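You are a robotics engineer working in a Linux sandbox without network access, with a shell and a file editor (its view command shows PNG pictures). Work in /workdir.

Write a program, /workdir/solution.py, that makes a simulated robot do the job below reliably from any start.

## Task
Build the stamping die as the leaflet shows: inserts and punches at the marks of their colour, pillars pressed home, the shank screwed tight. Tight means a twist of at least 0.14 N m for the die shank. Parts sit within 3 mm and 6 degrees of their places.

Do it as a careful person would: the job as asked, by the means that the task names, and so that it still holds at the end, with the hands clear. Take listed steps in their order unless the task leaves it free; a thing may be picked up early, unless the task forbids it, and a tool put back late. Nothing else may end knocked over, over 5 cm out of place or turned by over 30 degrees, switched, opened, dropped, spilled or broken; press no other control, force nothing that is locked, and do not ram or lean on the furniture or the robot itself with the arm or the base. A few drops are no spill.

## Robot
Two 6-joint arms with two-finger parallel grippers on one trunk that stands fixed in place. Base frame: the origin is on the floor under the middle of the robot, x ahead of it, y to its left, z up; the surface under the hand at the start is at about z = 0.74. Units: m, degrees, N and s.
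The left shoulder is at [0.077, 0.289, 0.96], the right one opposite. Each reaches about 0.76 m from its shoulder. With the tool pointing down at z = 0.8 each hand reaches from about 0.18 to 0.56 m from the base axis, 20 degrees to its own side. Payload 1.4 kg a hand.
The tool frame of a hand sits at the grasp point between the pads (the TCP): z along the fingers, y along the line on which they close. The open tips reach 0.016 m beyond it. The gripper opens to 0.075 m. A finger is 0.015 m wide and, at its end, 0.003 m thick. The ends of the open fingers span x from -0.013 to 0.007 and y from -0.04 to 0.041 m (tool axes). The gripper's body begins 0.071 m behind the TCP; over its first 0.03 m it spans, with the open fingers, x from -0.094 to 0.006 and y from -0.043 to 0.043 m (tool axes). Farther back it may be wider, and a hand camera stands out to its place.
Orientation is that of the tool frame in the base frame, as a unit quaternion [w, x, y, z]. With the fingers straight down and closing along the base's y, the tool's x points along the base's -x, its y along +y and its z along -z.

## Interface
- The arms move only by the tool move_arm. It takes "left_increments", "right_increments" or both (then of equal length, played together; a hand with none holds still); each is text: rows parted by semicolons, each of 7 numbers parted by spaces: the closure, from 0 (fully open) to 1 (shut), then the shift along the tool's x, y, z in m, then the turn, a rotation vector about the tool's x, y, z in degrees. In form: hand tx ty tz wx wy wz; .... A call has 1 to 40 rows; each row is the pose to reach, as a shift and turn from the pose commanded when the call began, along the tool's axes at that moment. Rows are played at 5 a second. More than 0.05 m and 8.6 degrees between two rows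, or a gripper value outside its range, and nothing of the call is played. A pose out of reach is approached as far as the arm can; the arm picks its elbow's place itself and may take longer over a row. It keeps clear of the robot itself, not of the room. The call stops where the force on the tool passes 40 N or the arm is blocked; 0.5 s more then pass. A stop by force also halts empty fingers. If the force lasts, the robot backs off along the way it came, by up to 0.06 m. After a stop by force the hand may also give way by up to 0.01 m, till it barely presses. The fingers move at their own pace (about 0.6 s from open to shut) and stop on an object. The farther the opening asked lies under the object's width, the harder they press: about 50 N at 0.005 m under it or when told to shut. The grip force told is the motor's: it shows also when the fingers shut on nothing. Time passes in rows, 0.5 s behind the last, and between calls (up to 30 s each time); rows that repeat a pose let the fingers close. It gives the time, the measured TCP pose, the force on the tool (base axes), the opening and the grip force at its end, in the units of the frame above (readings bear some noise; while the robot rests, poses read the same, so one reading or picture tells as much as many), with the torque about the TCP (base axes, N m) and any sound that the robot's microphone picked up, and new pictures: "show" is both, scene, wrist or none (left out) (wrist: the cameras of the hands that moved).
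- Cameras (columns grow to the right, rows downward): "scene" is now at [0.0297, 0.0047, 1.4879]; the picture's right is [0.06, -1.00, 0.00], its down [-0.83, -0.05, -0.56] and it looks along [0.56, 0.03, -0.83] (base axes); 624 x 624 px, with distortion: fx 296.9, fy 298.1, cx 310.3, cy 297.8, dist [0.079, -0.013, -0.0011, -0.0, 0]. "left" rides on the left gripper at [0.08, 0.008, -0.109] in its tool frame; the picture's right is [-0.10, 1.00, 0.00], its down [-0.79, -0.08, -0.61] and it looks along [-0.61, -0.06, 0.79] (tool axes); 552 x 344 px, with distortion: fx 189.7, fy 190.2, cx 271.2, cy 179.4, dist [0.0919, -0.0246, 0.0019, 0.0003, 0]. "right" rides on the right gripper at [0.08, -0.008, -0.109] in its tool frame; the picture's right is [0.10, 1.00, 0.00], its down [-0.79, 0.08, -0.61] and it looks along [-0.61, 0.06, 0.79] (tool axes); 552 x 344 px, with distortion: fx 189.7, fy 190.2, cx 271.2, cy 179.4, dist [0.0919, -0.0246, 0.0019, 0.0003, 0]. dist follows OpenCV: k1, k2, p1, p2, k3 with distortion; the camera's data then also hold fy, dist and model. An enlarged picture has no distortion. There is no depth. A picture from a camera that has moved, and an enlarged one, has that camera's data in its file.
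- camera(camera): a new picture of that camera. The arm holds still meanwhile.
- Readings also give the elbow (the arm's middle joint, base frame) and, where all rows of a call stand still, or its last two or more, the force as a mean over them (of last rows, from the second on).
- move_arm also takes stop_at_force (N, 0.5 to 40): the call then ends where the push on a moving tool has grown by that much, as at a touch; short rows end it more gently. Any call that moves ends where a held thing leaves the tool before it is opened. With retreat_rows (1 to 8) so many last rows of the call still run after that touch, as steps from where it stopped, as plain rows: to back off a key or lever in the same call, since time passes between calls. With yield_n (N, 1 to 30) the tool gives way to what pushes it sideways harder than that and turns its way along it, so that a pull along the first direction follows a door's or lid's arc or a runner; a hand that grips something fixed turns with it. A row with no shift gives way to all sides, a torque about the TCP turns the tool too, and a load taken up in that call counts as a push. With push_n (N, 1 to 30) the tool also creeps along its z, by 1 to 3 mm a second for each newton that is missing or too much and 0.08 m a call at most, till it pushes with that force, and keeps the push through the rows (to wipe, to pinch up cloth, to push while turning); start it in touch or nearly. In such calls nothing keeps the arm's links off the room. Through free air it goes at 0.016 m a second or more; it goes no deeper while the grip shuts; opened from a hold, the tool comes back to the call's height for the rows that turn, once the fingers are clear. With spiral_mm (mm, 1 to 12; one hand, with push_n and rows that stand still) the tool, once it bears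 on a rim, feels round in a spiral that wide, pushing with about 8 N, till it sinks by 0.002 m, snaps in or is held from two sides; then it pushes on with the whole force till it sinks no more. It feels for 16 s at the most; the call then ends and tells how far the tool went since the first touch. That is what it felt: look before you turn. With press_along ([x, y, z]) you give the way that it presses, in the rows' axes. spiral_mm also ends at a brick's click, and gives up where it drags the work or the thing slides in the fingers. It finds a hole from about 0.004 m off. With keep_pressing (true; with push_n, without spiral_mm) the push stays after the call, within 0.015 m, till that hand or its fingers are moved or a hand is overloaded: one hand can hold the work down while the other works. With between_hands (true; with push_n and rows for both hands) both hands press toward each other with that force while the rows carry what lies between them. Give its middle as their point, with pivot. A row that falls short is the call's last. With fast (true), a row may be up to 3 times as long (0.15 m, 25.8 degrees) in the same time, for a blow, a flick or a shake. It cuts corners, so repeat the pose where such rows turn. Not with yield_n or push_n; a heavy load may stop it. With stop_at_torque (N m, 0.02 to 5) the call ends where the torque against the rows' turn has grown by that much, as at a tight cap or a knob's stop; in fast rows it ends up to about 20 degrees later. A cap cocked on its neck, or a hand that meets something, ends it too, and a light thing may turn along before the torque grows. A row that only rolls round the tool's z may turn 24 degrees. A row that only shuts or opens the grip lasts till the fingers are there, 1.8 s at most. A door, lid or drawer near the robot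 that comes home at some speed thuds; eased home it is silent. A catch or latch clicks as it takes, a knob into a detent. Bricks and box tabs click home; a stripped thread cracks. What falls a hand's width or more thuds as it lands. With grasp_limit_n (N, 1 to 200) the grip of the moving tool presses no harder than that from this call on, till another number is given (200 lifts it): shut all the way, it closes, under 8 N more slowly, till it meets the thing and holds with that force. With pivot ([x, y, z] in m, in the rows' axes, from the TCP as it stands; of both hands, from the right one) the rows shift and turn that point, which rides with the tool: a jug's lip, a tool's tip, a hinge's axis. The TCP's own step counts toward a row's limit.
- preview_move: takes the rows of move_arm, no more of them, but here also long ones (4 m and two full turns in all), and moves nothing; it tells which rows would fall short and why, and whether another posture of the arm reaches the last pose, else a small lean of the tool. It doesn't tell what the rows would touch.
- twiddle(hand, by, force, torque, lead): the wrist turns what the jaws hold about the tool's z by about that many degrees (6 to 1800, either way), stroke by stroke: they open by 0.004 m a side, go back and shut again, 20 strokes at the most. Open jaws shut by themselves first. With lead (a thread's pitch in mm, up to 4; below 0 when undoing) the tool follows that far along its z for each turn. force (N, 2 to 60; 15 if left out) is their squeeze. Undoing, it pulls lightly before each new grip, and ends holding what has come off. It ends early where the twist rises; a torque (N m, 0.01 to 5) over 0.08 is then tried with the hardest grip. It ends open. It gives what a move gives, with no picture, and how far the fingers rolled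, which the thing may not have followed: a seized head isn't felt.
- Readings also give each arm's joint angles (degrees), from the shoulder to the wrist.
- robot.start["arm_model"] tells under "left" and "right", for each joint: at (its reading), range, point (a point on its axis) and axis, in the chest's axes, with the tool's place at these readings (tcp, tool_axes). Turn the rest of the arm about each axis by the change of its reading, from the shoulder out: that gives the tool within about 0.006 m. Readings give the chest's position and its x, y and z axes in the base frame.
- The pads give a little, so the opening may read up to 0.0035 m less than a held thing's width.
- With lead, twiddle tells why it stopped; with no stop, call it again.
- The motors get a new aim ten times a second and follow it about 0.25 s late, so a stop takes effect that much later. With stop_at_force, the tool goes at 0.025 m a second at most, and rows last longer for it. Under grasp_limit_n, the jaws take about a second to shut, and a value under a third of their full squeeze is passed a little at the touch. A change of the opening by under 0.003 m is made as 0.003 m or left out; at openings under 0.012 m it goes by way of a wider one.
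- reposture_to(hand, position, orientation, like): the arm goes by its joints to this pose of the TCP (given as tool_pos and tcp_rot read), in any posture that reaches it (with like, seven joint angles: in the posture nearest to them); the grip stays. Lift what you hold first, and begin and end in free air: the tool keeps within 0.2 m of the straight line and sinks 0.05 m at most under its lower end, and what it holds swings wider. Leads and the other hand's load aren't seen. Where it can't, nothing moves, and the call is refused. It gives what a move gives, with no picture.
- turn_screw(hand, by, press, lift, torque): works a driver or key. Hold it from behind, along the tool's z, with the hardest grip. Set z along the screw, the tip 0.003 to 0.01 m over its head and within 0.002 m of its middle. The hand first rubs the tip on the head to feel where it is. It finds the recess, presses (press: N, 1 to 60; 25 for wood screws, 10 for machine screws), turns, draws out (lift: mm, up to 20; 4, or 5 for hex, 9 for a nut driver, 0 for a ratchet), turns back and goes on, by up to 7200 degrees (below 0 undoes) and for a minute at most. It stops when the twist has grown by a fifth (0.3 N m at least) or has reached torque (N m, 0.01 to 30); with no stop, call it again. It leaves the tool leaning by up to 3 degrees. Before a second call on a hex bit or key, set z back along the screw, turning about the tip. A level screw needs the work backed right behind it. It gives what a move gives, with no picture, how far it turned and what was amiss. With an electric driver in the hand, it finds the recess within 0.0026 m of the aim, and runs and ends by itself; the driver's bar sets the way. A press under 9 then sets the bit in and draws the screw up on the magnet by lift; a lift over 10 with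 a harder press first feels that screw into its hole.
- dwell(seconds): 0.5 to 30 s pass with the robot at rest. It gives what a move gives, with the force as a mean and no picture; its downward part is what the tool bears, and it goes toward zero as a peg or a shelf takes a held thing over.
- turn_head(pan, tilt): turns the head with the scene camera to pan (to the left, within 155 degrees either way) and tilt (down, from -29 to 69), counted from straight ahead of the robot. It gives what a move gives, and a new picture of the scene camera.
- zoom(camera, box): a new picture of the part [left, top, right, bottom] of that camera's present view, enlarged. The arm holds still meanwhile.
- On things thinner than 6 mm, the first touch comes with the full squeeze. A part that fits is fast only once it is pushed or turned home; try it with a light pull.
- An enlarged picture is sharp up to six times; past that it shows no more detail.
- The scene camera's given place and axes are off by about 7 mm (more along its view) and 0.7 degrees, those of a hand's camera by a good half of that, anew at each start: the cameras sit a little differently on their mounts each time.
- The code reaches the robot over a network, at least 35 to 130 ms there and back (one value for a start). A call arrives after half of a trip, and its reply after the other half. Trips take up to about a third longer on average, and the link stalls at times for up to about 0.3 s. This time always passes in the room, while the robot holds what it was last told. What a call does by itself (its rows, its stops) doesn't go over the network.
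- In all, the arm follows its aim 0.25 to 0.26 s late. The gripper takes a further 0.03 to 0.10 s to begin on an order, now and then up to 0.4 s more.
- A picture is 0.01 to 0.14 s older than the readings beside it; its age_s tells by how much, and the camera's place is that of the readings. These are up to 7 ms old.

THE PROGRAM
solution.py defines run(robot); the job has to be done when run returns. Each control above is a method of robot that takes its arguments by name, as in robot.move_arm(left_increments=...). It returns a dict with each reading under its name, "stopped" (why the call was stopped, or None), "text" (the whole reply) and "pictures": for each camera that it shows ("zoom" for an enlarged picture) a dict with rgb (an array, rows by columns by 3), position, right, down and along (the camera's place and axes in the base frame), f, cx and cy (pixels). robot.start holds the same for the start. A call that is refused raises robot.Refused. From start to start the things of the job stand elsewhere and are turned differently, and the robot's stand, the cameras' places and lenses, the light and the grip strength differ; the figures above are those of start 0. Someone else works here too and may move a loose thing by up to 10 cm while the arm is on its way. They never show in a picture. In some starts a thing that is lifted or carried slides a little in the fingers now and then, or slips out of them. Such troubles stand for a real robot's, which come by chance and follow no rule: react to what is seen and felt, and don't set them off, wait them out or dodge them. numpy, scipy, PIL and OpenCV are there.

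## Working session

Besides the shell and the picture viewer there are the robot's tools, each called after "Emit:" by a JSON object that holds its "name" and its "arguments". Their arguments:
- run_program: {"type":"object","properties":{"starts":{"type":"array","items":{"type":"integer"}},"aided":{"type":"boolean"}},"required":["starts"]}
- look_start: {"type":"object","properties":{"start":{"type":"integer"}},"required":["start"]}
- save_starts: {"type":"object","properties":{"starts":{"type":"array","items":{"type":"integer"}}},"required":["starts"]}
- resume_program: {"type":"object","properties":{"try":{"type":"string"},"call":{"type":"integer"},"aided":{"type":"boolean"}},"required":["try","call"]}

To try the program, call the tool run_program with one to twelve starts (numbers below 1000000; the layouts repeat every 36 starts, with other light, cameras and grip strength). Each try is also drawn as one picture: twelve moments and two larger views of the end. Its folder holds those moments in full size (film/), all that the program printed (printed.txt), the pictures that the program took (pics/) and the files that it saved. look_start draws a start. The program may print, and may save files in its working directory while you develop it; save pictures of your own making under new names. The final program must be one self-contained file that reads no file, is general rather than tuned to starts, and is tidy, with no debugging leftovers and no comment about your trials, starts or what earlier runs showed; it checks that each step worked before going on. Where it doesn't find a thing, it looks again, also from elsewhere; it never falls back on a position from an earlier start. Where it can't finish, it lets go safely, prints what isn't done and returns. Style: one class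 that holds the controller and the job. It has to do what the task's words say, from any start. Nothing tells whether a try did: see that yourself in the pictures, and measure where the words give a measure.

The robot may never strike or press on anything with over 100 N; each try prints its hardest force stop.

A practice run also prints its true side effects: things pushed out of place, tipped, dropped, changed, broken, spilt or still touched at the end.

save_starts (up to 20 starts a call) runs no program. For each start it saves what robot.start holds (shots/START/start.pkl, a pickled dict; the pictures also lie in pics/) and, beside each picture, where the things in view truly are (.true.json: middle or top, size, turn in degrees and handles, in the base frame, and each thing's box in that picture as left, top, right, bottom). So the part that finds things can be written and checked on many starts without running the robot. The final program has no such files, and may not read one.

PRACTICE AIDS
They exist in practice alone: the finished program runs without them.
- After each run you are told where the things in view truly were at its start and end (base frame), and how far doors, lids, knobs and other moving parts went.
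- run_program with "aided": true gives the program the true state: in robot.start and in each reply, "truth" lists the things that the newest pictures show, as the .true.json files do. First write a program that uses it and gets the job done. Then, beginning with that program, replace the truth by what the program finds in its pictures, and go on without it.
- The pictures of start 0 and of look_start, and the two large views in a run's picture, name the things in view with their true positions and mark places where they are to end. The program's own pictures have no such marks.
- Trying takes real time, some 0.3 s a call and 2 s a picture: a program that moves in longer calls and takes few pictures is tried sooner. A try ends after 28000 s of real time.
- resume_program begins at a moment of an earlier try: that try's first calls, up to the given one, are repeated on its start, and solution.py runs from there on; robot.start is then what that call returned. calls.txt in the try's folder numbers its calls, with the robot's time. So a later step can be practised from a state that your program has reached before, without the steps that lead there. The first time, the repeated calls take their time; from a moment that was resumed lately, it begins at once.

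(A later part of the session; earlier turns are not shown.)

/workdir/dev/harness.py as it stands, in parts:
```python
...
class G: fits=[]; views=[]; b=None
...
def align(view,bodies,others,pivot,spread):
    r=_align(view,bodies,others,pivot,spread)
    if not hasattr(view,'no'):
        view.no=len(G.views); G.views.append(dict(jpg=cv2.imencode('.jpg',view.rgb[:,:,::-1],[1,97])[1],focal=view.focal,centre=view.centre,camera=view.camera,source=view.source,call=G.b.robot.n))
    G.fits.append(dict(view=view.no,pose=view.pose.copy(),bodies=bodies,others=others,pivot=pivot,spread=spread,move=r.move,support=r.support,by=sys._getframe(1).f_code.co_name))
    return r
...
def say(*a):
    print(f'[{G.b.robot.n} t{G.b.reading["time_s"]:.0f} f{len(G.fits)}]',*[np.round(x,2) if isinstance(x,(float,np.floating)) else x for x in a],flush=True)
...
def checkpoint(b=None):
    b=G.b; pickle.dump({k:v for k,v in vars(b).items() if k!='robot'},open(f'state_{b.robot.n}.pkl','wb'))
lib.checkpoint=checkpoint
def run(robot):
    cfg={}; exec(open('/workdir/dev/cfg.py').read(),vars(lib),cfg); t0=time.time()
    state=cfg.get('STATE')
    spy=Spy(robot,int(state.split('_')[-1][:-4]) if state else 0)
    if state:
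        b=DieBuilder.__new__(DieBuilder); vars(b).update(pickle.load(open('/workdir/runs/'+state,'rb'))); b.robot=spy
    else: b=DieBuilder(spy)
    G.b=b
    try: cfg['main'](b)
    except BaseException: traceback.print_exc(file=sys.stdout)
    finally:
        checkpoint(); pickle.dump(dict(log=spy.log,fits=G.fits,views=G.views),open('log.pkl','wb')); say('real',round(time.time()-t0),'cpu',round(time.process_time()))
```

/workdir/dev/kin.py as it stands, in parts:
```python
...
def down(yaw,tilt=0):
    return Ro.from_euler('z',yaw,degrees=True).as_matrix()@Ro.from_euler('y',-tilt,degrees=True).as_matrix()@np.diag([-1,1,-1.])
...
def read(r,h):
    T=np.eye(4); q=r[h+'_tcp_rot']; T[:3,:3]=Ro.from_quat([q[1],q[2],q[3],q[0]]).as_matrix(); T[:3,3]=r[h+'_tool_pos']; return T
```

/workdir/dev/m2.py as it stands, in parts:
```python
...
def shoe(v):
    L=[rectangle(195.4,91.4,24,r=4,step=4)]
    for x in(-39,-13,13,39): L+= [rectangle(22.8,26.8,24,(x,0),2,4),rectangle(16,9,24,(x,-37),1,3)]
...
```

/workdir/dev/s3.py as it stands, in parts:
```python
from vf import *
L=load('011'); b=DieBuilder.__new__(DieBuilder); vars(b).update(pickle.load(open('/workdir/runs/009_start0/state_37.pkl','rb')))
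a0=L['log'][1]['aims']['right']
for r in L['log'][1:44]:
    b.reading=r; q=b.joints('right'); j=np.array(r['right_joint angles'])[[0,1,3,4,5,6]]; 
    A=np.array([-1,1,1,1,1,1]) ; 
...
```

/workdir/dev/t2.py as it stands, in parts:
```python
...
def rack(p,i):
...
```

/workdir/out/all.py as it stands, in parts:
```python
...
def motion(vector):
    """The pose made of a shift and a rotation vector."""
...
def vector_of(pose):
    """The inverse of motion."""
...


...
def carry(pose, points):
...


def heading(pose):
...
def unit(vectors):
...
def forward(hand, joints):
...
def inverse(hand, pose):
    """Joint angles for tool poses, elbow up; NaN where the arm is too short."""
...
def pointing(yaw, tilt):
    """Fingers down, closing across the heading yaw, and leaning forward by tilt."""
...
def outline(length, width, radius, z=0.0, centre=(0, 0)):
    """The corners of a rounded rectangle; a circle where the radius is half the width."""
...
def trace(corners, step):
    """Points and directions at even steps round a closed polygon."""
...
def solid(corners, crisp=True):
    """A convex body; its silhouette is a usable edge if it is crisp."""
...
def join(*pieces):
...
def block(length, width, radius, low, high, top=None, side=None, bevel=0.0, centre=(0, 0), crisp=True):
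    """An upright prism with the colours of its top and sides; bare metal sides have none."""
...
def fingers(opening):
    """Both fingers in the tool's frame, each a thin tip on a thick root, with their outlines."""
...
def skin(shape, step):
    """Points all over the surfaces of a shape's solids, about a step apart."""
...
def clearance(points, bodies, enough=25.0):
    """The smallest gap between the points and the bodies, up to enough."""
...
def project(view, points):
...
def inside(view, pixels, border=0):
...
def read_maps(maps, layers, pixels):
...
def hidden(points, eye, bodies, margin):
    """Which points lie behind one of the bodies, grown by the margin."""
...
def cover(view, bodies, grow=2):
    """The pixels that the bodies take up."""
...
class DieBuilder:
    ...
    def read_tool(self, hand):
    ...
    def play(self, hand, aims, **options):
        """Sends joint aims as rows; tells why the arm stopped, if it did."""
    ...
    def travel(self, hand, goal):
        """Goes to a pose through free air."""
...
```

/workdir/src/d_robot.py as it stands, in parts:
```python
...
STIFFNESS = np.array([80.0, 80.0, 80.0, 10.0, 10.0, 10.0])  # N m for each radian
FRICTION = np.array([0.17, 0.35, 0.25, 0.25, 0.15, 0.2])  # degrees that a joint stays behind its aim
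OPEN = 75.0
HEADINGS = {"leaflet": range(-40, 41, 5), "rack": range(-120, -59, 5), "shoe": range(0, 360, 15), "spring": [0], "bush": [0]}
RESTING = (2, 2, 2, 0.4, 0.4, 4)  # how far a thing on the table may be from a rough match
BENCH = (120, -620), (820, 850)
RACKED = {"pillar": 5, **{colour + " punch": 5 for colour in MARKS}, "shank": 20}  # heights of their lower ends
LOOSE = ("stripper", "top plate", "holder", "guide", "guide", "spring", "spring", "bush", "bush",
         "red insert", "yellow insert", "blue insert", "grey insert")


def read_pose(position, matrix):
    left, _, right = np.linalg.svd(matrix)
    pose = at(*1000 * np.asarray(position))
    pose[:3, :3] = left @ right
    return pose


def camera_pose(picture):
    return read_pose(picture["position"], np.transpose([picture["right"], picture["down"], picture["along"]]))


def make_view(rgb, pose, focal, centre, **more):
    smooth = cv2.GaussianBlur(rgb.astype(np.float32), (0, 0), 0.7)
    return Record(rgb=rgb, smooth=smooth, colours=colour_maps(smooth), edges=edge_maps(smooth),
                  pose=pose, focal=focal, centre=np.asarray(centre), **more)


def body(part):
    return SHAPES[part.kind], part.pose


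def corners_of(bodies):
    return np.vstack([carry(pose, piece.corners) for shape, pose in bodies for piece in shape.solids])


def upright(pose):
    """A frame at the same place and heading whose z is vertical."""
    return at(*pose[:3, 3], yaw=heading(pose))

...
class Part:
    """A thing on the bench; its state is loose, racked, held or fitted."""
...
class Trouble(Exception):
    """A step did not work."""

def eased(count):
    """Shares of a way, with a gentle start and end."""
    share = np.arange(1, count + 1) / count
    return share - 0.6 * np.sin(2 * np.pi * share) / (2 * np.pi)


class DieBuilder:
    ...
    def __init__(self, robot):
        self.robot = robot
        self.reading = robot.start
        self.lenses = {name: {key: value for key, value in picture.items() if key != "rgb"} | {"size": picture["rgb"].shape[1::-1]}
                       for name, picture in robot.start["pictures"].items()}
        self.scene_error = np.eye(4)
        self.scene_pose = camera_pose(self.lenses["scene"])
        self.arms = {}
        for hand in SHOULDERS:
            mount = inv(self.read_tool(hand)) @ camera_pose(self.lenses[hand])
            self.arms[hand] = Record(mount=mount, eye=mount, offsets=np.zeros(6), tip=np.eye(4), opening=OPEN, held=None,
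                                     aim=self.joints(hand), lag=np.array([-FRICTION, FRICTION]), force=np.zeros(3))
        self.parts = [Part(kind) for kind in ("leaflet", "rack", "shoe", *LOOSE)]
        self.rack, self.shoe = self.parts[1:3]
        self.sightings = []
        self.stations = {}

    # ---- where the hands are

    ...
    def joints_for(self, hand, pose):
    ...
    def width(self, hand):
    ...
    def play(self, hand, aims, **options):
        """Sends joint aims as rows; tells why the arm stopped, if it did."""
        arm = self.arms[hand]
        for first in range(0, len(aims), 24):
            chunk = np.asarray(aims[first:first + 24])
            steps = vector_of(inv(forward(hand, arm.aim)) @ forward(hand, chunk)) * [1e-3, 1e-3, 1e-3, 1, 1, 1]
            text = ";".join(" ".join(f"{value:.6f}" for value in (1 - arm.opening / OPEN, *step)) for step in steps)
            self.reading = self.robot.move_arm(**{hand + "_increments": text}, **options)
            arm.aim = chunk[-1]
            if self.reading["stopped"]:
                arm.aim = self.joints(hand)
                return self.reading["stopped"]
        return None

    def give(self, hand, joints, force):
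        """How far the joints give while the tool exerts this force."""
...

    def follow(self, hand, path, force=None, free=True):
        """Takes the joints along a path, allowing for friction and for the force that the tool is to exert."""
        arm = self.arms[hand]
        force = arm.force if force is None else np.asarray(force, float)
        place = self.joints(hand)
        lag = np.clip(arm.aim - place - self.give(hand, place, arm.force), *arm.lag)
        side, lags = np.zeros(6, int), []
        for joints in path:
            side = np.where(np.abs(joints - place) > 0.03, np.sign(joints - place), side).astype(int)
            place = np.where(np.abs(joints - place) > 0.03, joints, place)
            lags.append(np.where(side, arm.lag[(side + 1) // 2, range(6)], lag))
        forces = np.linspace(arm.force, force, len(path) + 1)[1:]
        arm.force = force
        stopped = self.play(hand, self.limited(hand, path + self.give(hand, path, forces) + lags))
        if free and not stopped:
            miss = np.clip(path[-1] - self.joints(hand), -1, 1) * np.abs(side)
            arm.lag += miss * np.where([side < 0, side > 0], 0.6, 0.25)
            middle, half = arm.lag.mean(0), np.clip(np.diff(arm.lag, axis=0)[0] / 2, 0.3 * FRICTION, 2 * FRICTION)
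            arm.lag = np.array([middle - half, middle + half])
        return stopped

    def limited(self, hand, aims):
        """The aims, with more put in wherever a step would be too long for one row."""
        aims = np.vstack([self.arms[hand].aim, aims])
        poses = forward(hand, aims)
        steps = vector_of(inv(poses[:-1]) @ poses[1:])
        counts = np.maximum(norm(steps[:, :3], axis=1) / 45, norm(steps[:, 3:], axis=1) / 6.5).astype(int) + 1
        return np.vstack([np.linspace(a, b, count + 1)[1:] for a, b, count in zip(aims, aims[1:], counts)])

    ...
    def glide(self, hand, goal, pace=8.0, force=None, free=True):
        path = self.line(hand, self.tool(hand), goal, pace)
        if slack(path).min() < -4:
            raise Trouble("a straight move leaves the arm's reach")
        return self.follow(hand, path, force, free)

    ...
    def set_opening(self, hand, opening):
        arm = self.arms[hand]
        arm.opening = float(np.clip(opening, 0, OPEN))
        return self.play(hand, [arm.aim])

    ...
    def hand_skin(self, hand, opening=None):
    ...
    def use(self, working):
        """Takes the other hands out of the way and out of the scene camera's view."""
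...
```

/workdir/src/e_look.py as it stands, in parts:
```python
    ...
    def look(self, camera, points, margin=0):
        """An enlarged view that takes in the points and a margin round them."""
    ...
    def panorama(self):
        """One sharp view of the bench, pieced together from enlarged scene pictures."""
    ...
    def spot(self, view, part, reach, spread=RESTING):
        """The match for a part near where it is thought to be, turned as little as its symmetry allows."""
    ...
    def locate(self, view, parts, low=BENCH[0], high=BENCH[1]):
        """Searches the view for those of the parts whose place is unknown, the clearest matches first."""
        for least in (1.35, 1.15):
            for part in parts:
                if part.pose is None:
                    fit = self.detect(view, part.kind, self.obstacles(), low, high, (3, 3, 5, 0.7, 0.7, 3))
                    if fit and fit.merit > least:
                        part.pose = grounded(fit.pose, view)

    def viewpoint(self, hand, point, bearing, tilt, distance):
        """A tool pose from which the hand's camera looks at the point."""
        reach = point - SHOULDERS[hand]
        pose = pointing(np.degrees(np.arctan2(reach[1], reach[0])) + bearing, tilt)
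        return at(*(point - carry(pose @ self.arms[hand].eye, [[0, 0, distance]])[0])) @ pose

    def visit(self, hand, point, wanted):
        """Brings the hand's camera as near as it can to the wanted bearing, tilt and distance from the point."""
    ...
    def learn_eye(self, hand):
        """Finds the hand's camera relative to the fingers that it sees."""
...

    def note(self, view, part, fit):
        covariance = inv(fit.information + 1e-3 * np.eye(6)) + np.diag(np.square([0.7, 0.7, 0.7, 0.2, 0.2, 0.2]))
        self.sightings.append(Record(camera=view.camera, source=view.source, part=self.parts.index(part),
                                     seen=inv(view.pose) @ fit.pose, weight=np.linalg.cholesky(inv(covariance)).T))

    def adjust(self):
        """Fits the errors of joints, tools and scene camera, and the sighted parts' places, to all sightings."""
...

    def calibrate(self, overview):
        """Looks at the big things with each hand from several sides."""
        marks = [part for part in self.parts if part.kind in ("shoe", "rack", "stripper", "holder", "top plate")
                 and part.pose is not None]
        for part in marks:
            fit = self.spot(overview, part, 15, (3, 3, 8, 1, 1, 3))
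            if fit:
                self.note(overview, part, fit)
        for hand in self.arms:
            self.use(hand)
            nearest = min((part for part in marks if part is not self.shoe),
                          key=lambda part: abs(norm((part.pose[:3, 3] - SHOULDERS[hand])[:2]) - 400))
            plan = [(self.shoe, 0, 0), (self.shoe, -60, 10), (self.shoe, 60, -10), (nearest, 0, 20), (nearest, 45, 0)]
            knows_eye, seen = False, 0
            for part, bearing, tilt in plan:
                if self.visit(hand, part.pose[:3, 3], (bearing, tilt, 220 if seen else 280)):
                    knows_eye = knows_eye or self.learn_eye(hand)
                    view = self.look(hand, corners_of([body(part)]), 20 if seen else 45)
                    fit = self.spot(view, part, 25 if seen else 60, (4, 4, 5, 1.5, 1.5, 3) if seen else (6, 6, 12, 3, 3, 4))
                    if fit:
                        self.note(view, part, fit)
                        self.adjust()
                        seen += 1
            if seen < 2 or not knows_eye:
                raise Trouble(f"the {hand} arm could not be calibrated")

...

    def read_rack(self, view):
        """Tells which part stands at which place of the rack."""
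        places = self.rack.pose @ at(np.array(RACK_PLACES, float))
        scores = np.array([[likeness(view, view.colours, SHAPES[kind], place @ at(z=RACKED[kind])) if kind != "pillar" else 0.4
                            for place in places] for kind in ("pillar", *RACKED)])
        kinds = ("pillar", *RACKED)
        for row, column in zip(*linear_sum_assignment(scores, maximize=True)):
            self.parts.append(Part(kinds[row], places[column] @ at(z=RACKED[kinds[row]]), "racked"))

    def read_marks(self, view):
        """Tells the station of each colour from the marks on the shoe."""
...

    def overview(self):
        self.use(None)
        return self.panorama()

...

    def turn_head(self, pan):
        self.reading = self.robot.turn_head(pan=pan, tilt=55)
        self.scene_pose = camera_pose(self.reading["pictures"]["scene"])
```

Emit:
{"name": "resume_program", "arguments": {"try": "009_start0", "call": 37}}

```text
start 0: the program ran to its end; ended at 212 s after 73 calls; force stops 0; side effects: none; picture: runs/012_start0/film.png
truly, at the start (base frame, m): die shoe middle [0.366, 0.093, 0.752], turned -148.0 degrees; strip guide middle [0.702, 0.436, 0.754], turned 39.0 degrees; die spring middle [0.634, -0.172, 0.756], turned -119.0 degrees; bronze bush middle [0.427, -0.047, 0.751], turned 161.0 degrees; strip guide middle [0.591, 0.126, 0.754], turned 46.0 degrees; die spring middle [0.408, -0.101, 0.756], turned 20.0 degrees; bronze bush middle [0.653, -0.251, 0.751], turned -141.0 degrees; pilot insert middle [0.343, -0.253, 0.752], turned 129.0 degrees; pilot punch middle [0.54, -0.282, 0.778], turned -90.0 degrees; slot insert middle [0.582, -0.015, 0.752], turned 54.0 degrees; slot punch middle [0.54, -0.199, 0.779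], turned -90.0 degrees; form insert middle [0.407, -0.179, 0.752], turned 7.0 degrees; form punch middle [0.54, -0.324, 0.778], turned -90.0 degrees; parting insert middle [0.352, -0.135, 0.752], turned -119.0 degrees; parting punch middle [0.54, -0.24, 0.778], turned -90.0 degrees; stripper plate middle [0.302, 0.34, 0.745], turned -85.0 degrees
truly, at the end (base frame, m): die shoe middle [0.366, 0.093, 0.752], turned -148.0 degrees; strip guide middle [0.702, 0.436, 0.754], turned 39.0 degrees; die spring middle [0.634, -0.172, 0.756], turned -119.0 degrees; bronze bush middle [0.427, -0.047, 0.751], turned 161.0 degrees; die spring middle [0.459, -0.095, 0.756], turned 22.0 degrees; bronze bush middle [0.653, -0.251, 0.751], turned -141.0 degrees; pilot insert middle [0.343, -0.253, 0.752], turned 129.0 degrees; pilot punch middle [0.54, -0.282, 0.778], turned -90.0 degrees; slot insert middle [0.582, -0.015, 0.752], turned 54.0 degrees; slot punch middle [0.54, -0.199, 0.779], turned -90.0 degrees; form insert middle [0.407, -0.179, 0.752], turned 7.0 degrees; form punch middle [0.54, -0.324, 0.778], turned -90.0 degrees; parting insert middle [0.352, -0.135, 0.752], turned -119.0 degrees; parting punch middle [0.54, -0.24, 0.778], turned -90.0 degrees; stripper plate middle [0.302, 0.34, 0.745], turned -85.0 degrees; punch plate middle [0.407, 0.287, 0.745], turned -97.0 degrees
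[50 t121 f0] A [0.19 0.41 0.29 0.11 0.2  0.11] [0.11 0.11 0.31 0.23 0.08 0.11] [2.58 1.77 4.09] [0.75 1.01 0.89]
[62 t136 f0] B [-0.36 -0.62 -0.15 -0.16 -0.25 -0.17] [0.14 0.19 0.33 0.25 0.08 0.16] [-3.3  -1.23 -4.82] [0.96 0.76 0.99]
[74 t150 f0] C [0.23 0.4  0.19 0.13 0.17 0.15] [0.11 0.19 0.37 0.22 0.1  0.09] [2.51 1.25 3.66] [0.68 0.96 0.82]
[86 t171 f0] D [0.17 0.41 0.14 0.13 0.2  0.08] [0.1  0.16 0.31 0.26 0.09 0.12] [1.96 1.33 3.44] [1.07 0.93 1.18]
[98 t193 f0] E [ 0.1   0.35  0.32 -0.18  0.17 -0.02] [0.06 0.2  0.36 0.24 0.11 0.1 ] [1.15 1.37 3.75] [0.41 0.58 0.64]
[110 t212 f0] F [-0.07  0.04  0.49 -0.29  0.02 -0.06] [0.13 0.19 0.21 0.17 0.17 0.13] [0.27 1.58 2.33] [0.69 0.56 1.18]
[110 t212 f0] real 34 cpu 1
```

```bash
cd /workdir && cat > dev/cfg.py <<'E'
STATE='009_start0/state_37.pkl'
def main(b):
    h='right'; arm=b.arms[h]; S=b.shoe.pose
    b.travel(h,at(*carry(S,[[80,0,90]])[0])@pointing(32,0)); a0=arm.aim.copy(); rng=np.random.default_rng(0)
    def rep(a):
        T=forward(h,a); q=np.roll(Rotation.from_matrix(T[:3,:3]).as_quat(),1)
        b.reading=b.robot.reposture_to(hand=h,position=(T[:3,3]/1000).tolist(),orientation=q.tolist(),like=[a[0],a[1],0,a[2],a[3],a[4]+90,a[5]]); arm.aim=a
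    def rd():
        j=np.array(b.reading[h+'_joint angles'])[[0,1,3,4,5,6]]; j[4]-=90; return j
    out=[];pos=[];o2=[];p2=[]
    for k in range(10):
        a=a0+rng.normal(0,.5,6); rep(a-1); t=b.reading['time_s']; rep(a); out.append(a-rd()); pos.append((b.read_tool(h)-forward(h,a))[:3,3])
        T=b.read_tool(h); b.play(h,[inverse(h,at(z=-z)@forward(h,a)) for z in(3,6)]); p2.append((b.read_tool(h)-T)[:3,3]); o2.append(vector_of(inv(T)@b.read_tool(h))[3:])
    say(np.mean(out,0),np.std(out,0),np.mean(pos,0),np.std(pos,0),b.reading['time_s']-t); say(np.mean(p2,0),np.std(p2,0),np.mean(o2,0),np.std(o2,0))
    print(b.robot.log[-2]['text'][:300])
    for k in range(1,9):
        b.play(h,[inverse(h,at(z=-3)@forward(h,arm.aim))]); say(arm.aim-rd(),(b.read_tool(h)-forward(h,arm.aim))[:3,3])
E
```

```text
(no output)
```

Emit:
{"name": "resume_program", "arguments": {"try": "009_start0", "call": 37}}

```text
start 0: the program ran to its end; ended at 138 s after 39 calls; force stops 0; side effects: none; picture: runs/013_start0/film.png
truly, at the start (base frame, m): die shoe middle [0.366, 0.093, 0.752], turned -148.0 degrees; strip guide middle [0.702, 0.436, 0.754], turned 39.0 degrees; die spring middle [0.634, -0.172, 0.756], turned -119.0 degrees; bronze bush middle [0.427, -0.047, 0.751], turned 161.0 degrees; strip guide middle [0.591, 0.126, 0.754], turned 46.0 degrees; die spring middle [0.408, -0.101, 0.756], turned 20.0 degrees; bronze bush middle [0.653, -0.251, 0.751], turned -141.0 degrees; pilot insert middle [0.343, -0.253, 0.752], turned 129.0 degrees; pilot punch middle [0.54, -0.282, 0.778], turned -90.0 degrees; slot insert middle [0.582, -0.015, 0.752], turned 54.0 degrees; slot punch middle [0.54, -0.199, 0.779], turned -90.0 degrees; form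 insert middle [0.407, -0.179, 0.752], turned 7.0 degrees; form punch middle [0.54, -0.324, 0.778], turned -90.0 degrees; parting insert middle [0.352, -0.135, 0.752], turned -119.0 degrees; parting punch middle [0.54, -0.24, 0.778], turned -90.0 degrees; stripper plate middle [0.302, 0.34, 0.745], turned -85.0 degrees
truly, at the end (base frame, m): die shoe middle [0.366, 0.093, 0.752], turned -148.0 degrees; strip guide middle [0.702, 0.436, 0.754], turned 39.0 degrees; die spring middle [0.634, -0.172, 0.756], turned -119.0 degrees; bronze bush middle [0.427, -0.047, 0.751], turned 161.0 degrees; strip guide middle [0.591, 0.126, 0.754], turned 46.0 degrees; die spring middle [0.459, -0.095, 0.756], turned 22.0 degrees; bronze bush middle [0.653, -0.251, 0.751], turned -141.0 degrees; pilot insert middle [0.343, -0.253, 0.752], turned 129.0 degrees; pilot punch middle [0.54, -0.282, 0.778], turned -90.0 degrees; slot insert middle [0.582, -0.015, 0.752], turned 54.0 degrees; slot punch middle [0.54, -0.199, 0.779], turned -90.0 degrees; form insert middle [0.407, -0.179, 0.752], turned 7.0 degrees; form punch middle [0.54, -0.324, 0.778], turned -90.0 degrees; parting insert middle [0.352, -0.135, 0.752], turned -119.0 degrees; parting punch middle [0.54, -0.24, 0.778], turned -90.0 degrees; stripper plate middle [0.302, 0.34, 0.745], turned -85.0 degrees
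[68 t132 f0] [0.26 0.32 0.14 0.19 0.18 0.18] [0.11 0.12 0.25 0.18 0.11 0.08] [2.44 0.95 2.64] [0.66 0.75 1.54] 1.8
[68 t132 f0] [-1.23 -0.38 -5.39] [0.8  0.81 1.31] [ 0.07  0.35 -0.06] [0.05 0.24 0.08]
time_s: 130.7
left_tool_pos: [0.1272, 0.5906, 1.0036]
left_tcp_rot: [-0.013, -0.426, 0.904, 0.005]
left_contact_force: [-0.3, -0.7, -0.7]
left_torque: [0.03, -0.01, -0.03]
left_opening: 0.0749
left_gripper_force: 0.1
left_joint angles: [-72.9, 15.4, 0.0, 81.9, 83.4, 91.5, -22.5]
left_elbow: [0.086, 
[69 t132 f0] [ 0.26  0.32  0.22 -0.14  0.34  0.15] [1.64 0.19 3.13]
[70 t133 f0] [ 0.26  0.33  0.33 -0.26  0.34  0.15] [1.34 0.39 3.63]
[71 t134 f0] [ 0.36  0.46  0.03 -0.19  0.34  0.15] [ 1.84 -0.31  3.53]
[72 t135 f0] [ 0.26  0.38  0.32 -0.4   0.34  0.15] [ 1.54 -0.11  3.93]
[73 t136 f0] [ 0.16  0.31  0.1  -0.12  0.34  0.15] [0.94 0.79 2.73]
[74 t136 f0] [ 0.26  0.35  0.27 -0.23  0.34  0.15] [1.34 0.69 3.53]
[75 t137 f0] [ 0.16  0.3   0.33 -0.43  0.34  0.15] [1.14 0.39 3.83]
[76 t138 f0] [ 0.26  0.25  0.58 -0.53  0.34  0.15] [1.64 0.69 4.03]
[76 t138 f0] real 13 cpu 1
```

```bash
cd /workdir
python3 - <<'E'
s=open('src/d_robot.py').read()
i=s.index('    def follow('); j=s.index('    def limited(')
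s=s[:i]+'''    def follow(self, hand, path, force=None, free=True):
        """Takes the joints along a path, allowing for friction and for the force that the tool is to exert."""
        arm = self.arms[hand]
        force = arm.force if force is None else np.asarray(force, float)
        place, lags = self.joints(hand), []
        for joints in path:
            moving = np.abs(joints - place) > 0.1
            arm.lag = np.where(moving, np.sign(joints - place) * FRICTION, arm.lag)
            place = np.where(moving, joints, place)
            lags.append(arm.lag + arm.trim)
        forces = np.linspace(arm.force, force, len(path) + 1)[1:]
        arm.force = force
        self.play(hand, self.limited(hand, path + self.give(hand, path, forces) + lags))
        if free:
            arm.trim = np.clip(arm.trim + 0.35 * (path[-1] - self.joints(hand)), -1.5, 1.5)

'''+s[j:]
s=s.replace("FRICTION = np.array([0.17, 0.35, 0.25, 0.25, 0.15, 0.2])","FRICTION = np.array([0.2, 0.38, 0.22, 0.2, 0.2, 0.15])")
s=s.replace("lag=np.array([-FRICTION, FRICTION]), force","lag=np.zeros(6), trim=np.zeros(6), force")
s=s.replace('''        """Sends joint aims as rows; tells why the arm stopped, if it did."""''','''        """Sends joint aims as rows."""''')
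s=s.replace('''                arm.aim = self.joints(hand)
                return self.reading["stopped"]
        return None
''','''                arm.aim = self.joints(hand)
                raise Trouble(self.reading["stopped"])
''')
s=s.replace("return self.follow(","self.follow(").replace("return self.play(","self.play(")
i=s.index('HEADINGS = '); j=s.index('def read_pose')
s=s[:i]+'''RESTING = (2, 2, 2, 0.4, 0.4, 4)  # how far a thing on the table may be from a rough match
BENCH = (120, -620), (820, 850)
GRID = 5.0
HEADINGS = {"leaflet": range(-40, 41, 5), "rack": range(-120, -59, 5), "shoe": range(0, 360, 15), "spring": [0], "bush": [0]}
RACKED = {"pillar": 5, **{colour + " punch": 5 for colour in MARKS}, "shank": 20}  # heights of their lower ends
LOOSE = ("stripper", "top plate", "holder", "guide", "guide", "spring", "spring", "bush", "bush",
         *(colour + " insert" for colour in MARKS))


def handling(width, height, depth, seat=0, rims=(), round_=False, weight=0.0, push=4.0, tilts=range(-10, 26, 5), hosts=()):
    """How a kind of part is gripped and fitted.

    The fingers close on its width and reach down from its top by depth. It rests at the height seat
    above the bench, and on its way down it has to pass rims that belong to the hosts.
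    """
    return Record(width=width, height=height, depth=depth, seat=seat, rims=rims, weight=weight, push=push, tilts=tilts,
                  hosts=hosts, turns=np.arange(0, 360, 15 if round_ else 180))


HANDLING = {
    "shoe": handling(32, 24, 10),
    "guide": handling(10, 28, 8, 10, (24,), weight=2),
    "pillar": handling(14, 116, 34, 4, (24,), True, 1.4, 28),
    "stripper": handling(56, 10, 8.5, 38, (120,), weight=6, hosts=("pillar",)),
    "spring": handling(26, 32, 15, 48, (120,), True, push=2, hosts=("pillar",)),
    "bush": handling(21, 22, 12, 80, (120,), True, push=2, hosts=("pillar",)),
    "holder": handling(56, 10, 8.5, 83.5, (120, 102), weight=6, hosts=("pillar", "bush")),
    "top plate": handling(56, 14, 11, 105.5, (120,), weight=10, hosts=("pillar",)),
    "shank": handling(27.5, 51, 35, 107.5, (119.5,), True, 1.3, tilts=[0], hosts=("top plate",)),
    **{colour + " insert": handling(25, 25, 9, 10, (24,), weight=1) for colour in MARKS},
    **{colour + " punch": handling(19, 67, 10, 38.5, (93.5, 48), weight=0.7, hosts=("holder",)) for colour in MARKS},
}


'''+s[j:]
s=s.replace('''def eased(count):''','''def grips(kind, tilt):
    """The tool's poses in a part's frame, one for each turn that leaves the part the same."""
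    how, lean = HANDLING[kind], np.radians(tilt)
    pads = how.height - how.depth + how.depth / 2 * np.cos(lean) + 6.4 * abs(np.sin(lean))
    return at(z=pads) @ pointing(how.turns, tilt) @ at(z=how.depth / 2 - FINGER[0, 0])


def strain(joints):
    """How awkward a posture is; infinite where the arm cannot take it."""
    margins = np.nan_to_num(np.minimum(joints - JOINT_LOW, JOINT_HIGH - joints), nan=-99)
    cost = (np.clip(1 - margins / [20, 15, 30, 15, 30, 15], 0, 1) ** 2).sum(-1) * 2 + (joints[..., 5] / 250) ** 2
    return np.where(margins.min(-1) > 2, cost, np.inf)


def eased(count):''')
open('src/d_robot.py','w').write(s)

s=open('src/e_look.py').read()
s=s.replace('''        return at(*(point - carry(pose @ self.arms[hand].eye, [[0, 0, distance]])[0])) @ pose
''','''        return at(*(point - carry(pose @ self.arms[hand].eye, [distance * unit(np.array([0, -0.35, 1]))])[0])) @ pose
''')
i=s.index('    def calibrate('); j=s.index('    def read_rack(')
s=s[:i]+'''    def calibrate(self, overview):
        """Looks at the shoe and at a thing farther out with each hand from several sides."""
        self.note(overview, self.shoe, self.spot(overview, self.shoe, 15, SCENE_SPREAD))
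        loose = [part for part in self.parts if part.kind in LOOSE and part.pose is not None]
        for hand, shoulder in SHOULDERS.items():
            self.use(hand)
            far = min(loose, key=lambda part: norm(part.pose[:2, 3] - shoulder[:2] - [450, 0]) - 4 * HANDLING[part.kind].width)
            self.note(overview, far, self.spot(overview, far, 15, SCENE_SPREAD))
            plan = [(self.shoe, 0, 0), (self.shoe, -60, 10), (self.shoe, 60, -10), (far, 0, 20)]
            knows_eye, seen = False, 0
            for part, bearing, tilt in plan:
                if self.visit(hand, part.pose[:3, 3], (bearing, tilt, 220 if seen else 280)):
                    knows_eye = knows_eye or self.learn_eye(hand)
                    view = self.look(hand, corners_of([body(part)]), 20 if seen else 45)
                    fit = self.spot(view, part, 20 if seen else 60, (4, 4, 5, 1, 1, 3) if seen else (6, 6, 12, 3, 3, 4))
                    if fit:
                        self.note(view, part, fit)
                        self.adjust()
                        seen += 1
            if seen < 2 or not knows_eye:
                raise Trouble(f"the {hand} arm could not be calibrated")

    # ---- taking stock

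'''+s[j:]
s=s.replace('''    def note(self, view, part, fit):
        covariance''','''    def note(self, view, part, fit):
        if fit is None:
            return
        covariance''')
s=s.replace("(3, 3, 5, 0.7, 0.7, 3))","SCENE_SPREAD)")
i=s.index('    def overview('); j=s.index('    def turn_head(')
s=s[:i]+'''    def map_mat(self, view):
        """Maps how far each place on the bench is from the mat's edge and from what is fixed on it."""
        axes = [np.arange(low, high, GRID) for low, high in zip(*BENCH)]
        pixels = project(view, np.stack(np.meshgrid(*axes, [TABLE], indexing="ij"), -1)[:, :, 0])
        movable = cover(view, [body(part) for part in self.parts if part.kind in HANDLING and part.state == "loose"
                               and part.pose is not None], 10)
        mat = read_maps(((view.colours[0] > 0.5) | movable)[None], 0, pixels) & inside(view, pixels)
        mat = cv2.medianBlur(mat.astype(np.uint8), 3)
        _, regions, sizes, _ = cv2.connectedComponentsWithStats(mat, connectivity=4)
        mat = np.pad(regions[1:-1, 1:-1] == 1 + sizes[1:, cv2.CC_STAT_AREA].argmax(), 1)
        self.mat = GRID * cv2.distanceTransform(mat.astype(np.uint8), cv2.DIST_L2, 3)

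    def inland(self, points):
        return read_maps(self.mat[None], 0, ((points[..., :2] - BENCH[0]) / GRID)[..., ::-1]).min(-1)

    def take_stock(self, view):
        """Finds anew all loose things whose place the view shows."""
        loose = [part for part in self.parts if part.state == "loose"]
        for part in loose:
            if part.pose is not None and not hidden(corners_of([body(part)]), view.pose[:3, 3], view.own, 0).any():
                part.pose = None
        self.locate(view, loose)

    def survey(self):
        """Finds everything on the bench, and calibrates on the way."""
        self.use(None)
        self.turn_head(0)
        view = self.panorama()
        self.take_stock(view)
        if self.shoe.pose is None or self.rack.pose is None:
            raise Trouble("the shoe or the rack is not to be seen")
        self.read_rack(view)
        self.calibrate(view)
        self.use(None)
        view = self.panorama()
        self.parts = [part for part in self.parts if part.state != "racked"]
        self.take_stock(view)
        self.read_rack(view)
        self.read_marks(view)
        self.map_mat(view)
        self.rack.state = self.parts[0].state = "fixed"

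'''+s[j:]
open('src/e_look.py','w').write(s)
s=open('src/d_robot.py').read()
s=s.replace("BENCH = (","SCENE_SPREAD = (3, 3, 5, 0.7, 0.7, 3)\nBENCH = (")
s=s.replace("        self.stations = {}\n","        self.stations = {}\n        self.mat = None\n")
open('src/d_robot.py','w').write(s)
E
cat > src/f_handle.py <<'E'
    # ---- planning grips

    def handiest(self, hand, stops, opening, obstacles, needed):
        """Of several series of tool poses the easiest that keeps clear: its cost and its index."""
        joints = self.joints_for(hand, stops)
        costs, points = strain(joints).max(1), self.hand_skin(hand, opening)
        best = np.inf, None
        for index in np.argsort(costs):
            if costs[index] >= best[0]:
                break
            room = self.room(hand, joints[index], points, obstacles, TABLE - 12)
            if room > needed:
                best = min(best, (costs[index] + max(1 - room / (4 * needed), 0), index), key=lambda option: option[0])
        return best

    def plan(self, part, target, rise, tilts, reserved=()):
        """The easiest way to take a part to a target that is approached from rise above it, or None."""
        how, obstacles, plans = HANDLING[part.kind], self.obstacles(part), []
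        lift = 45 if part.state == "racked" else 12
        for hand, tilt in itertools.product(self.arms, tilts):
            poses = grips(part.kind, tilt)
            takes, leaves = part.pose @ poses, target @ poses
            takes = np.stack([takes, takes @ at(z=-20), takes @ at(z=-APPROACH), at(z=lift) @ takes], 1)
            leaves = np.stack([leaves, at(z=rise / 2) @ leaves, at(z=rise) @ leaves], 1)
            bound = sum(strain(self.joints_for(hand, stops)).max(1).min() for stops in (takes, leaves))
            plans.append(Record(hand=hand, takes=takes, leaves=leaves, poses=poses, cost=(tilt / 35) ** 2, bound=bound))
        best = None
        for plan in sorted(plans, key=lambda plan: plan.cost + plan.bound):
            if plan.cost + plan.bound >= (best.cost if best else np.inf):
                break
            for plan.early in (0, 4, 8):
                cost, leave = self.handiest(plan.hand, at(z=plan.early) @ plan.leaves, how.width + SLACK, obstacles, 0.7)
                if leave is not None:
                    break
            for margin in (9, 5):
                plan.opening = min(how.width + 2 * margin, OPEN)
                more, take = self.handiest(plan.hand, plan.takes, plan.opening, obstacles, 2.5)
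                if take is not None:
                    break
            plan.cost += cost + more + plan.early / 8 + (9 - margin) / 4
            if plan.cost < (best.cost if best else np.inf):
                best, plan.grip = plan, plan.poses[take]
                plan.turn = at(yaw=how.turns[leave] - how.turns[take])
        return best

    # ---- taking hold

    def find_closely(self, hand, part):
        """The part's pose as the hand's camera sees it, or None if it is not about where it was."""
        view = self.look(hand, corners_of([body(part)]), 18)
        if part.state == "racked":
            fit = align(view, [body(part)], self.obstacles(part) + view.own, part.pose @ at(z=HANDLING[part.kind].height),
                        (3.5, 3.5, 1.5, 0.5, 0.5, 1))
            return fit.move @ part.pose if fit.support > 0.35 else None
        fit = self.spot(view, part, 22)
        if fit and len(HANDLING[part.kind].turns) > 2:
            return fit.pose @ at(yaw=heading(part.pose) - heading(fit.pose))
        return fit and fit.pose

    def settle(self, hand, goal, within, point=(0, 0, 0)):
        """Repeats a move until a point of the tool is that near its goal, sideways."""
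        for _ in range(3):
            miss = self.miss(hand, goal, point)
            if norm(miss * [1, 1, 0.5]) < within:
                break
            self.glide(hand, goal)

    def grasp(self, part, plan):
        """Closes the fingers on the part."""
        hand, arm, how = plan.hand, self.arms[plan.hand], HANDLING[part.kind]
        self.use(hand)
        arm.opening = OPEN
        self.travel(hand, part.pose @ plan.grip @ at(z=-APPROACH))
        seen = self.find_closely(hand, part)
        if seen is None or np.abs(vector_of(inv(part.pose) @ seen)).max() > 10:
            part.pose = part.pose if seen is None else seen
            raise Trouble(f"the {part.kind} is not where it was")
        part.pose = seen
        goal = seen @ plan.grip
        arm.opening = plan.opening
        self.glide(hand, goal @ at(z=-how.depth - 6), 10)
        self.glide(hand, goal, 6)
        self.settle(hand, goal, 1.3)
        off = vector_of(inv(goal) @ self.tool(hand)) * [1, 0, 1, 0, 1, 0]
        self.set_opening(hand, 0)
        if abs(self.width(hand) - how.width + 0.5) > 3.5:
            raise Trouble(f"the fingers missed the {part.kind}")
        arm.held, arm.grip = part, inv(plan.grip @ motion(off))

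    def lift(self, hand):
        arm = self.arms[hand]
        part, start = arm.held, self.tool(hand)
        rise = 45 if part.state == "racked" else 12
        part.state = "held"
        self.glide(hand, at(z=rise) @ start, 6, HANDLING[part.kind].weight * UP)

    def see_grip(self, hand, view):
        """Measures how the held part sits between the fingers."""
        arm, tool = self.arms[hand], self.tool(hand, view.source)
        fit = align(view, [(SHAPES[arm.held.kind], tool @ arm.grip)], view.own, tool @ at(z=10), (2, 0.7, 2, 0.5, 1.5, 0.5))
        if fit.support < 0.35:
            raise Trouble(f"the {arm.held.kind} is not seen in the fingers")
        arm.grip = inv(tool) @ fit.move @ tool @ arm.grip

    def release(self, hand, rise):
        """Lets go of the part where it is and draws the hand up."""
        arm = self.arms[hand]
        part, pose = arm.held, self.tool(hand)
        part.pose, part.state, arm.held = pose @ arm.grip, "loose", None
        self.set_opening(hand, HANDLING[part.kind].width + SLACK)
        self.glide(hand, at(z=rise) @ pose, 9, np.zeros(3))

    def lean(self, hand, force):
        """Changes the force on what the tool touches, staying where it is."""
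        rows = int(norm(force - self.arms[hand].force) / 3) + 1
        self.follow(hand, np.tile(self.joints(hand), (rows, 1)), force, False)

    # ---- moving things about the bench

    def free_places(self, part, reserved):
        """Poses where the part would stand clear of everything, handy ones first."""
        hand = min(self.arms, key=lambda hand: norm(part.pose[:3, 3] - SHOULDERS[hand]))
        spots = np.stack(np.meshgrid(*[np.arange(low, high, 20) for low, high in zip(*BENCH)]), -1).reshape(-1, 2)
        reach = spots - SHOULDERS[hand][:2]
        costs = np.abs(norm(reach, axis=1) - 400) + 0.25 * (norm(spots - part.pose[:2, 3], axis=1))
        points, obstacles = skin(SHAPES[part.kind], 10), self.obstacles(part) + reserved
        for index in np.argsort(costs)[:900]:
            for turn in (0, 30, -30):
                pose = at(*spots[index], TABLE, yaw=np.degrees(np.arctan2(*reach[index, ::-1])) + turn)
                cloud = carry(pose, points)
                if self.inland(cloud) > 20 and clearance(cloud, obstacles, 35) >= 28:
                    yield pose
                    break

    def set_aside(self, part, reserved=(), suits=lambda pose: True):
        """Stands a part on a free place of the bench."""
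        for target in itertools.islice(self.free_places(part, list(reserved)), 60):
            plan = self.plan(part, target, 25, range(-30, 51, 5))
            if plan and suits(target):
                break
        else:
            raise Trouble(f"the {part.kind} cannot be reached or set down")
        hand, arm = plan.hand, self.arms[plan.hand]
        self.grasp(part, plan)
        self.lift(hand)
        self.travel(hand, at(z=25) @ target @ plan.turn @ inv(arm.grip))
        self.see_grip(hand, self.look(hand, carry(self.tool(hand) @ arm.grip, skin(SHAPES[part.kind], 20)), 8))
        goal = target @ plan.turn @ inv(arm.grip)
        self.glide(hand, at(z=5) @ goal, 7)
        self.glide(hand, at(z=-2) @ goal, 3, -1.0 * UP, False)
        self.release(hand, 25)
        part.pose = at(*part.pose[:2, 3], TABLE, yaw=heading(part.pose))

    def shoe_way(self):
        """Where both hands reach the shoe well, with the ground swept on the way and what stands on it."""
        start = self.shoe.pose
        spots = np.vstack([start[:2, 3], list(itertools.product(range(260, 420, 10), range(-130, 130, 10)))])
        left, right = (norm(spots - shoulder[:2], axis=1) for shoulder in SHOULDERS.values())
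        costs = sum(np.maximum(excess, 0) ** 2 for excess in ((right - 415) / 15, (left - 440) / 30, (295 - spots[:, 0]) / 20))
        costs += norm(spots - start[:2, 3], axis=1) / 150 + 0.5 * (np.arange(len(spots)) > 0)
        foot = carry(start, outline(196, 92, 0))
        others = {part: carry(part.pose, skin(SHAPES[part.kind], 10)) for part in self.parts
                  if part is not self.shoe and part.pose is not None}
        best = Record(cost=np.inf)
        for index in np.argsort(costs):
            if costs[index] >= best.cost:
                break
            target = at(*(spots[index] - start[:2, 3])) @ start
            end = carry(target, outline(196, 92, 0))
            swept = solid(np.vstack([ring + z * UP for ring in (foot, end) for z in (0, 150)])), at()
            berth = block(196, 92, 0, 0, 150), target
            blocking = [part for part, cloud in others.items() if clearance(cloud, [swept], 14) < 14
                        or clearance(cloud, [berth], 60) < (22 if part.state == "loose" else 55)]
            cost = costs[index] + 1.2 * len(blocking)
            if cost < best.cost and all(part.state == "loose" for part in blocking) and self.inland(end) > 5:
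                best = Record(cost=cost, target=target, blocking=blocking, swept=swept)
        if best.cost == np.inf:
            raise Trouble("there is no room for the shoe within reach")
        return best

    def bring_shoe(self):
        """Slides the shoe, which is too heavy to lift, to where both hands reach it."""
        way = self.shoe_way()
        shift = (way.target - self.shoe.pose)[:3, 3]
        if norm(shift) < 8:
            return
        for part in way.blocking:
            self.set_aside(part, [way.swept])
        plan = self.plan(self.shoe, way.target, 25, range(-10, 26, 5))
        if plan is None:
            raise Trouble("the shoe is out of reach")
        hand, plan.opening = plan.hand, 2 * SLOTS[1] - 3.5
        self.grasp(self.shoe, plan)
        start, drag = self.tool(hand), 8 * unit(shift) + 6 * UP
        self.lean(hand, drag)
        self.glide(hand, at(*shift) @ start, 7, free=False)
        self.lean(hand, np.zeros(3))
        self.release(hand, 40)

E
cat > src/g_job.py <<'E'
    # ---- fitting parts to the die

    def assembly(self):
        return [self.shoe] + [part for part in self.parts if part.state == "fitted"]

    def see_die(self, view, others, spread=(2.5, 2.5, 2.5, 0.6, 0.6, 0.6)):
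        """Matches the shoe and all that is on it to the view."""
        parts = self.assembly()
        fit = align(view, [body(part) for part in parts], others + view.own, self.shoe.pose @ at(z=40), spread)
        if fit.support < 0.35:
            raise Trouble("the die is not seen where it was")
        for part in parts:
            part.pose = fit.move @ part.pose

    def see_seat(self, hand, seat):
        """Looks at the held part and at the die; gives the pose in which the part is to end."""
        arm = self.arms[hand]
        shape, how = SHAPES[arm.held.kind], HANDLING[arm.held.kind]
        points = [corners_of([(shape, self.tool(hand) @ arm.grip)]), carry(self.shoe.pose, outline(170, 80, 0, 24))]
        view = self.look(hand, np.vstack(points), 4)
        self.see_grip(hand, view)
        held = [(shape, self.tool(hand, view.source) @ arm.grip)]
        self.see_die(view, held)
        target = self.shoe.pose @ seat
        return target

    def wiggle(self, hand, goal, radius):
        """Feels round the goal in a widening circle while bearing down."""
        turns = np.arange(1, 17) * np.pi / 4
        radii = radius * np.interp(turns, [0, 5, 11, turns[-1]], [0.4, 1, 1, 0])
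        poses = at(radii * np.cos(turns), radii * np.sin(turns)) @ goal @ at(yaw=0.3 * radii * np.sin(0.5 * turns))
        self.follow(hand, self.joints_for(hand, poses), free=False)

    def enter(self, hand, goal, height, depth):
        """Takes the held part past a rim that it meets at that height above its goal; tells if it went in."""
        point = self.arms[hand].grip[:3, 3]
        for rise in (8, 3):
            self.glide(hand, at(z=height + rise) @ goal, 9)
        self.settle(hand, at(z=height + 3) @ goal, 0.9, point)
        inner = at(z=height - depth) @ goal
        self.glide(hand, inner, 4, free=False)
        for radius in (2.0, 3.0, 4.5):
            if self.miss(hand, inner, point)[2] < depth / 2:
                break
            self.wiggle(hand, inner, radius)
        return self.miss(hand, inner, point)[2] < depth / 2

    def mount(self, part, seat, plan):
        """Carries the part to its seat and lets it go there."""
        hand, arm, how = plan.hand, self.arms[plan.hand], HANDLING[part.kind]
        self.grasp(part, plan)
        self.lift(hand)
        seat, rise = seat @ plan.turn, how.rims[0] - how.seat + HOVER
        self.travel(hand, at(z=rise) @ self.shoe.pose @ seat @ inv(arm.grip))
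        for _ in range(3):
            goal = self.see_seat(hand, seat) @ inv(arm.grip)
            if all(self.enter(hand, goal, rim - how.seat, 7) for rim in how.rims):
                break
            self.glide(hand, at(z=rise) @ goal)
        else:
            raise Trouble(f"the {part.kind} does not go in")
        goal = at(*self.miss(hand, goal)[:2]) @ goal
        self.glide(hand, at(z=plan.early) @ goal, 9, free=False)
        if not plan.early:
            self.lean(hand, -how.push * UP)
            self.lean(hand, np.zeros(3))
        self.release(hand, rise)
        part.pose = self.shoe.pose @ seat

    def inspect(self, hand, part):
        """How far the part stands above its seat, or None if it is not seen there."""
        self.set_opening(hand, OPEN)
        view = self.look(hand, np.vstack([corners_of([body(part)]), carry(self.shoe.pose, outline(170, 80, 0, 24))]), 4)
        seat = inv(self.shoe.pose) @ part.pose
        self.see_die(view, [body(part)])
        part.pose = self.shoe.pose @ seat
        fit = align(view, [body(part)], self.obstacles(part) + view.own, part.pose, (0.5, 0.5, 3, 0.4, 0.4, 0.4))
        return (fit.move @ part.pose - part.pose)[2, 3] if fit.support > 0.35 else None

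    def fit_part(self, kind, x, y):
        how = HANDLING[kind]
        seat, rise = at(x, y, how.seat), how.rims[0] - how.seat + HOVER
        spares = [part for part in self.parts if part.kind == kind and part.state in ("loose", "racked") and part.pose is not None]
        part = min(spares, key=lambda part: norm(part.pose[:3, 3] - self.shoe.pose[:3, 3]))
        plan = self.plan(part, self.shoe.pose @ seat, rise, how.tilts)
        if plan is None:
            self.set_aside(part, suits=lambda pose: self.plan(Part(kind, pose), self.shoe.pose @ seat, rise, how.tilts))
            plan = self.plan(part, self.shoe.pose @ seat, rise, how.tilts)
        self.mount(part, seat, plan)
        self.inspect(plan.hand, part)
        part.state = "fitted"

    def steps(self):
        """The leaflet's steps: each part's kind and its place on the shoe."""
        def pair(kind):
            return [(kind, x, 0) for x in POSTS]

        def marked(kind):
            return [(f"{colour} {kind}", x, 0) for colour, x in self.stations.items()]

        return [*marked("insert"), *[("guide", 0, y) for y in SLOTS], *pair("pillar"), ("stripper", 0, 0), *pair("spring"),
                *pair("bush"), ("holder", 0, 0), *marked("punch"), ("top plate", 0, 0), ("shank", 0, 0)]
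E
python3 - <<'E'
s=open('/workdir/src/d_robot.py').read()
s=s.replace("OPEN = 75.0\n","OPEN = 75.0\nSLACK = 5.0  # how much wider than a part the fingers open to let go\nAPPROACH = 50.0  # how far short of a part the hand stops to look\nHOVER = 16.0  # how far over a rim a held part stops for a look\n")
open('/workdir/src/d_robot.py','w').write(s)
s=open('/workdir/dev/harness.py').read()
s=s.replace("def run(robot):",'''TR=None
def tr(*a):
    TR.write(f'[{G.b.robot.n} t{G.b.reading["time_s"]:.0f} f{len(G.fits)}] '+' '.join(str(np.round(x,2) if isinstance(x,(float,np.floating)) else x) for x in a)+'\\n'); TR.flush()
def traced(name,fmt):
    if not hasattr(DieBuilder,name): return
    f=getattr(DieBuilder,name)
    def g(self,*a,**k):
        n=len(G.fits)
        try: r=f(self,*a,**k)
        except Trouble as e:
            if not hasattr(e,'told'): e.told=1; tr('!!',name,e)
            raise
        try:
            o=fmt(self,r,G.fits[n:],*a,**k)
            if o is not None: tr(name,*o)
        except Exception as e: tr(name,'fmt',repr(e))
        return r
    setattr(DieBuilder,name,g)
def fs(F): return [f"{vector_of(inv(f['pivot'])@f['move']@f['pivot']).round(1)} s{f['support']:.2f}" for f in F]
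exec(open('/workdir/dev/trace.py').read())
def run(robot):
    global TR
    TR=open('trace.txt','w')''')
open('/workdir/dev/harness.py','w').write(s)
E
cat > dev/trace.py <<'E'
def _g(b,r,F,h,goal,pace=8,force=None,free=True): return (' ',b.miss(h,goal).round(1),'' if free else 'C',round(b.tool(h)[2,3]-740,1))
traced('glide',_g)
traced('wiggle',lambda b,r,F,h,g,rad:(rad,b.miss(h,g).round(1)))
traced('lean',lambda b,r,F,h,f:(f,b.tool(h)[:3,3].round(1),b.reading[h+'_contact_force']))
traced('plan',lambda b,r,F,p,*a,**k:r and (p.kind,r.hand,'cost',r.cost,'tilt',round(np.degrees(np.arccos(-r.grip[2,2]))),'open',r.opening,'early',r.early))
traced('find_closely',lambda b,r,F,h,p:(p.kind,None if r is None else vector_of(inv(p.pose)@r).round(1),[round(f['support'],2) for f in F]))
traced('grasp',lambda b,r,F,p,pl:(p.kind,'w',b.width(pl.hand)))
traced('see_grip',lambda b,r,F,*a,**k:fs(F))
traced('see_die',lambda b,r,F,*a,**k:fs(F))
traced('enter',lambda b,r,F,*a:(r,))
traced('inspect',lambda b,r,F,h,p:(p.kind,r,*fs(F[-1:])))
traced('shoe_way',lambda b,r,F:(b.shoe.pose[:2,3].round(),r.target[:2,3].round(),r.cost,[p.kind for p in r.blocking]))
for _n in('travel','play','mount','set_aside'): traced(_n,lambda *a,**k:None)
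E
cat > dev/cfg.py <<'E'
def main(b):
    b.survey(); checkpoint()
    say(b.stations,[(p.kind,None if p.pose is None else vector_of(p.pose)[[0,1,5]].round().tolist()) for p in b.parts])
    b.bring_shoe(); checkpoint()
    v=b.look('left',corners_of([body(b.shoe)]),20)
E
cd dev && python3 -c "import harness"
```

```text
(no output)
```

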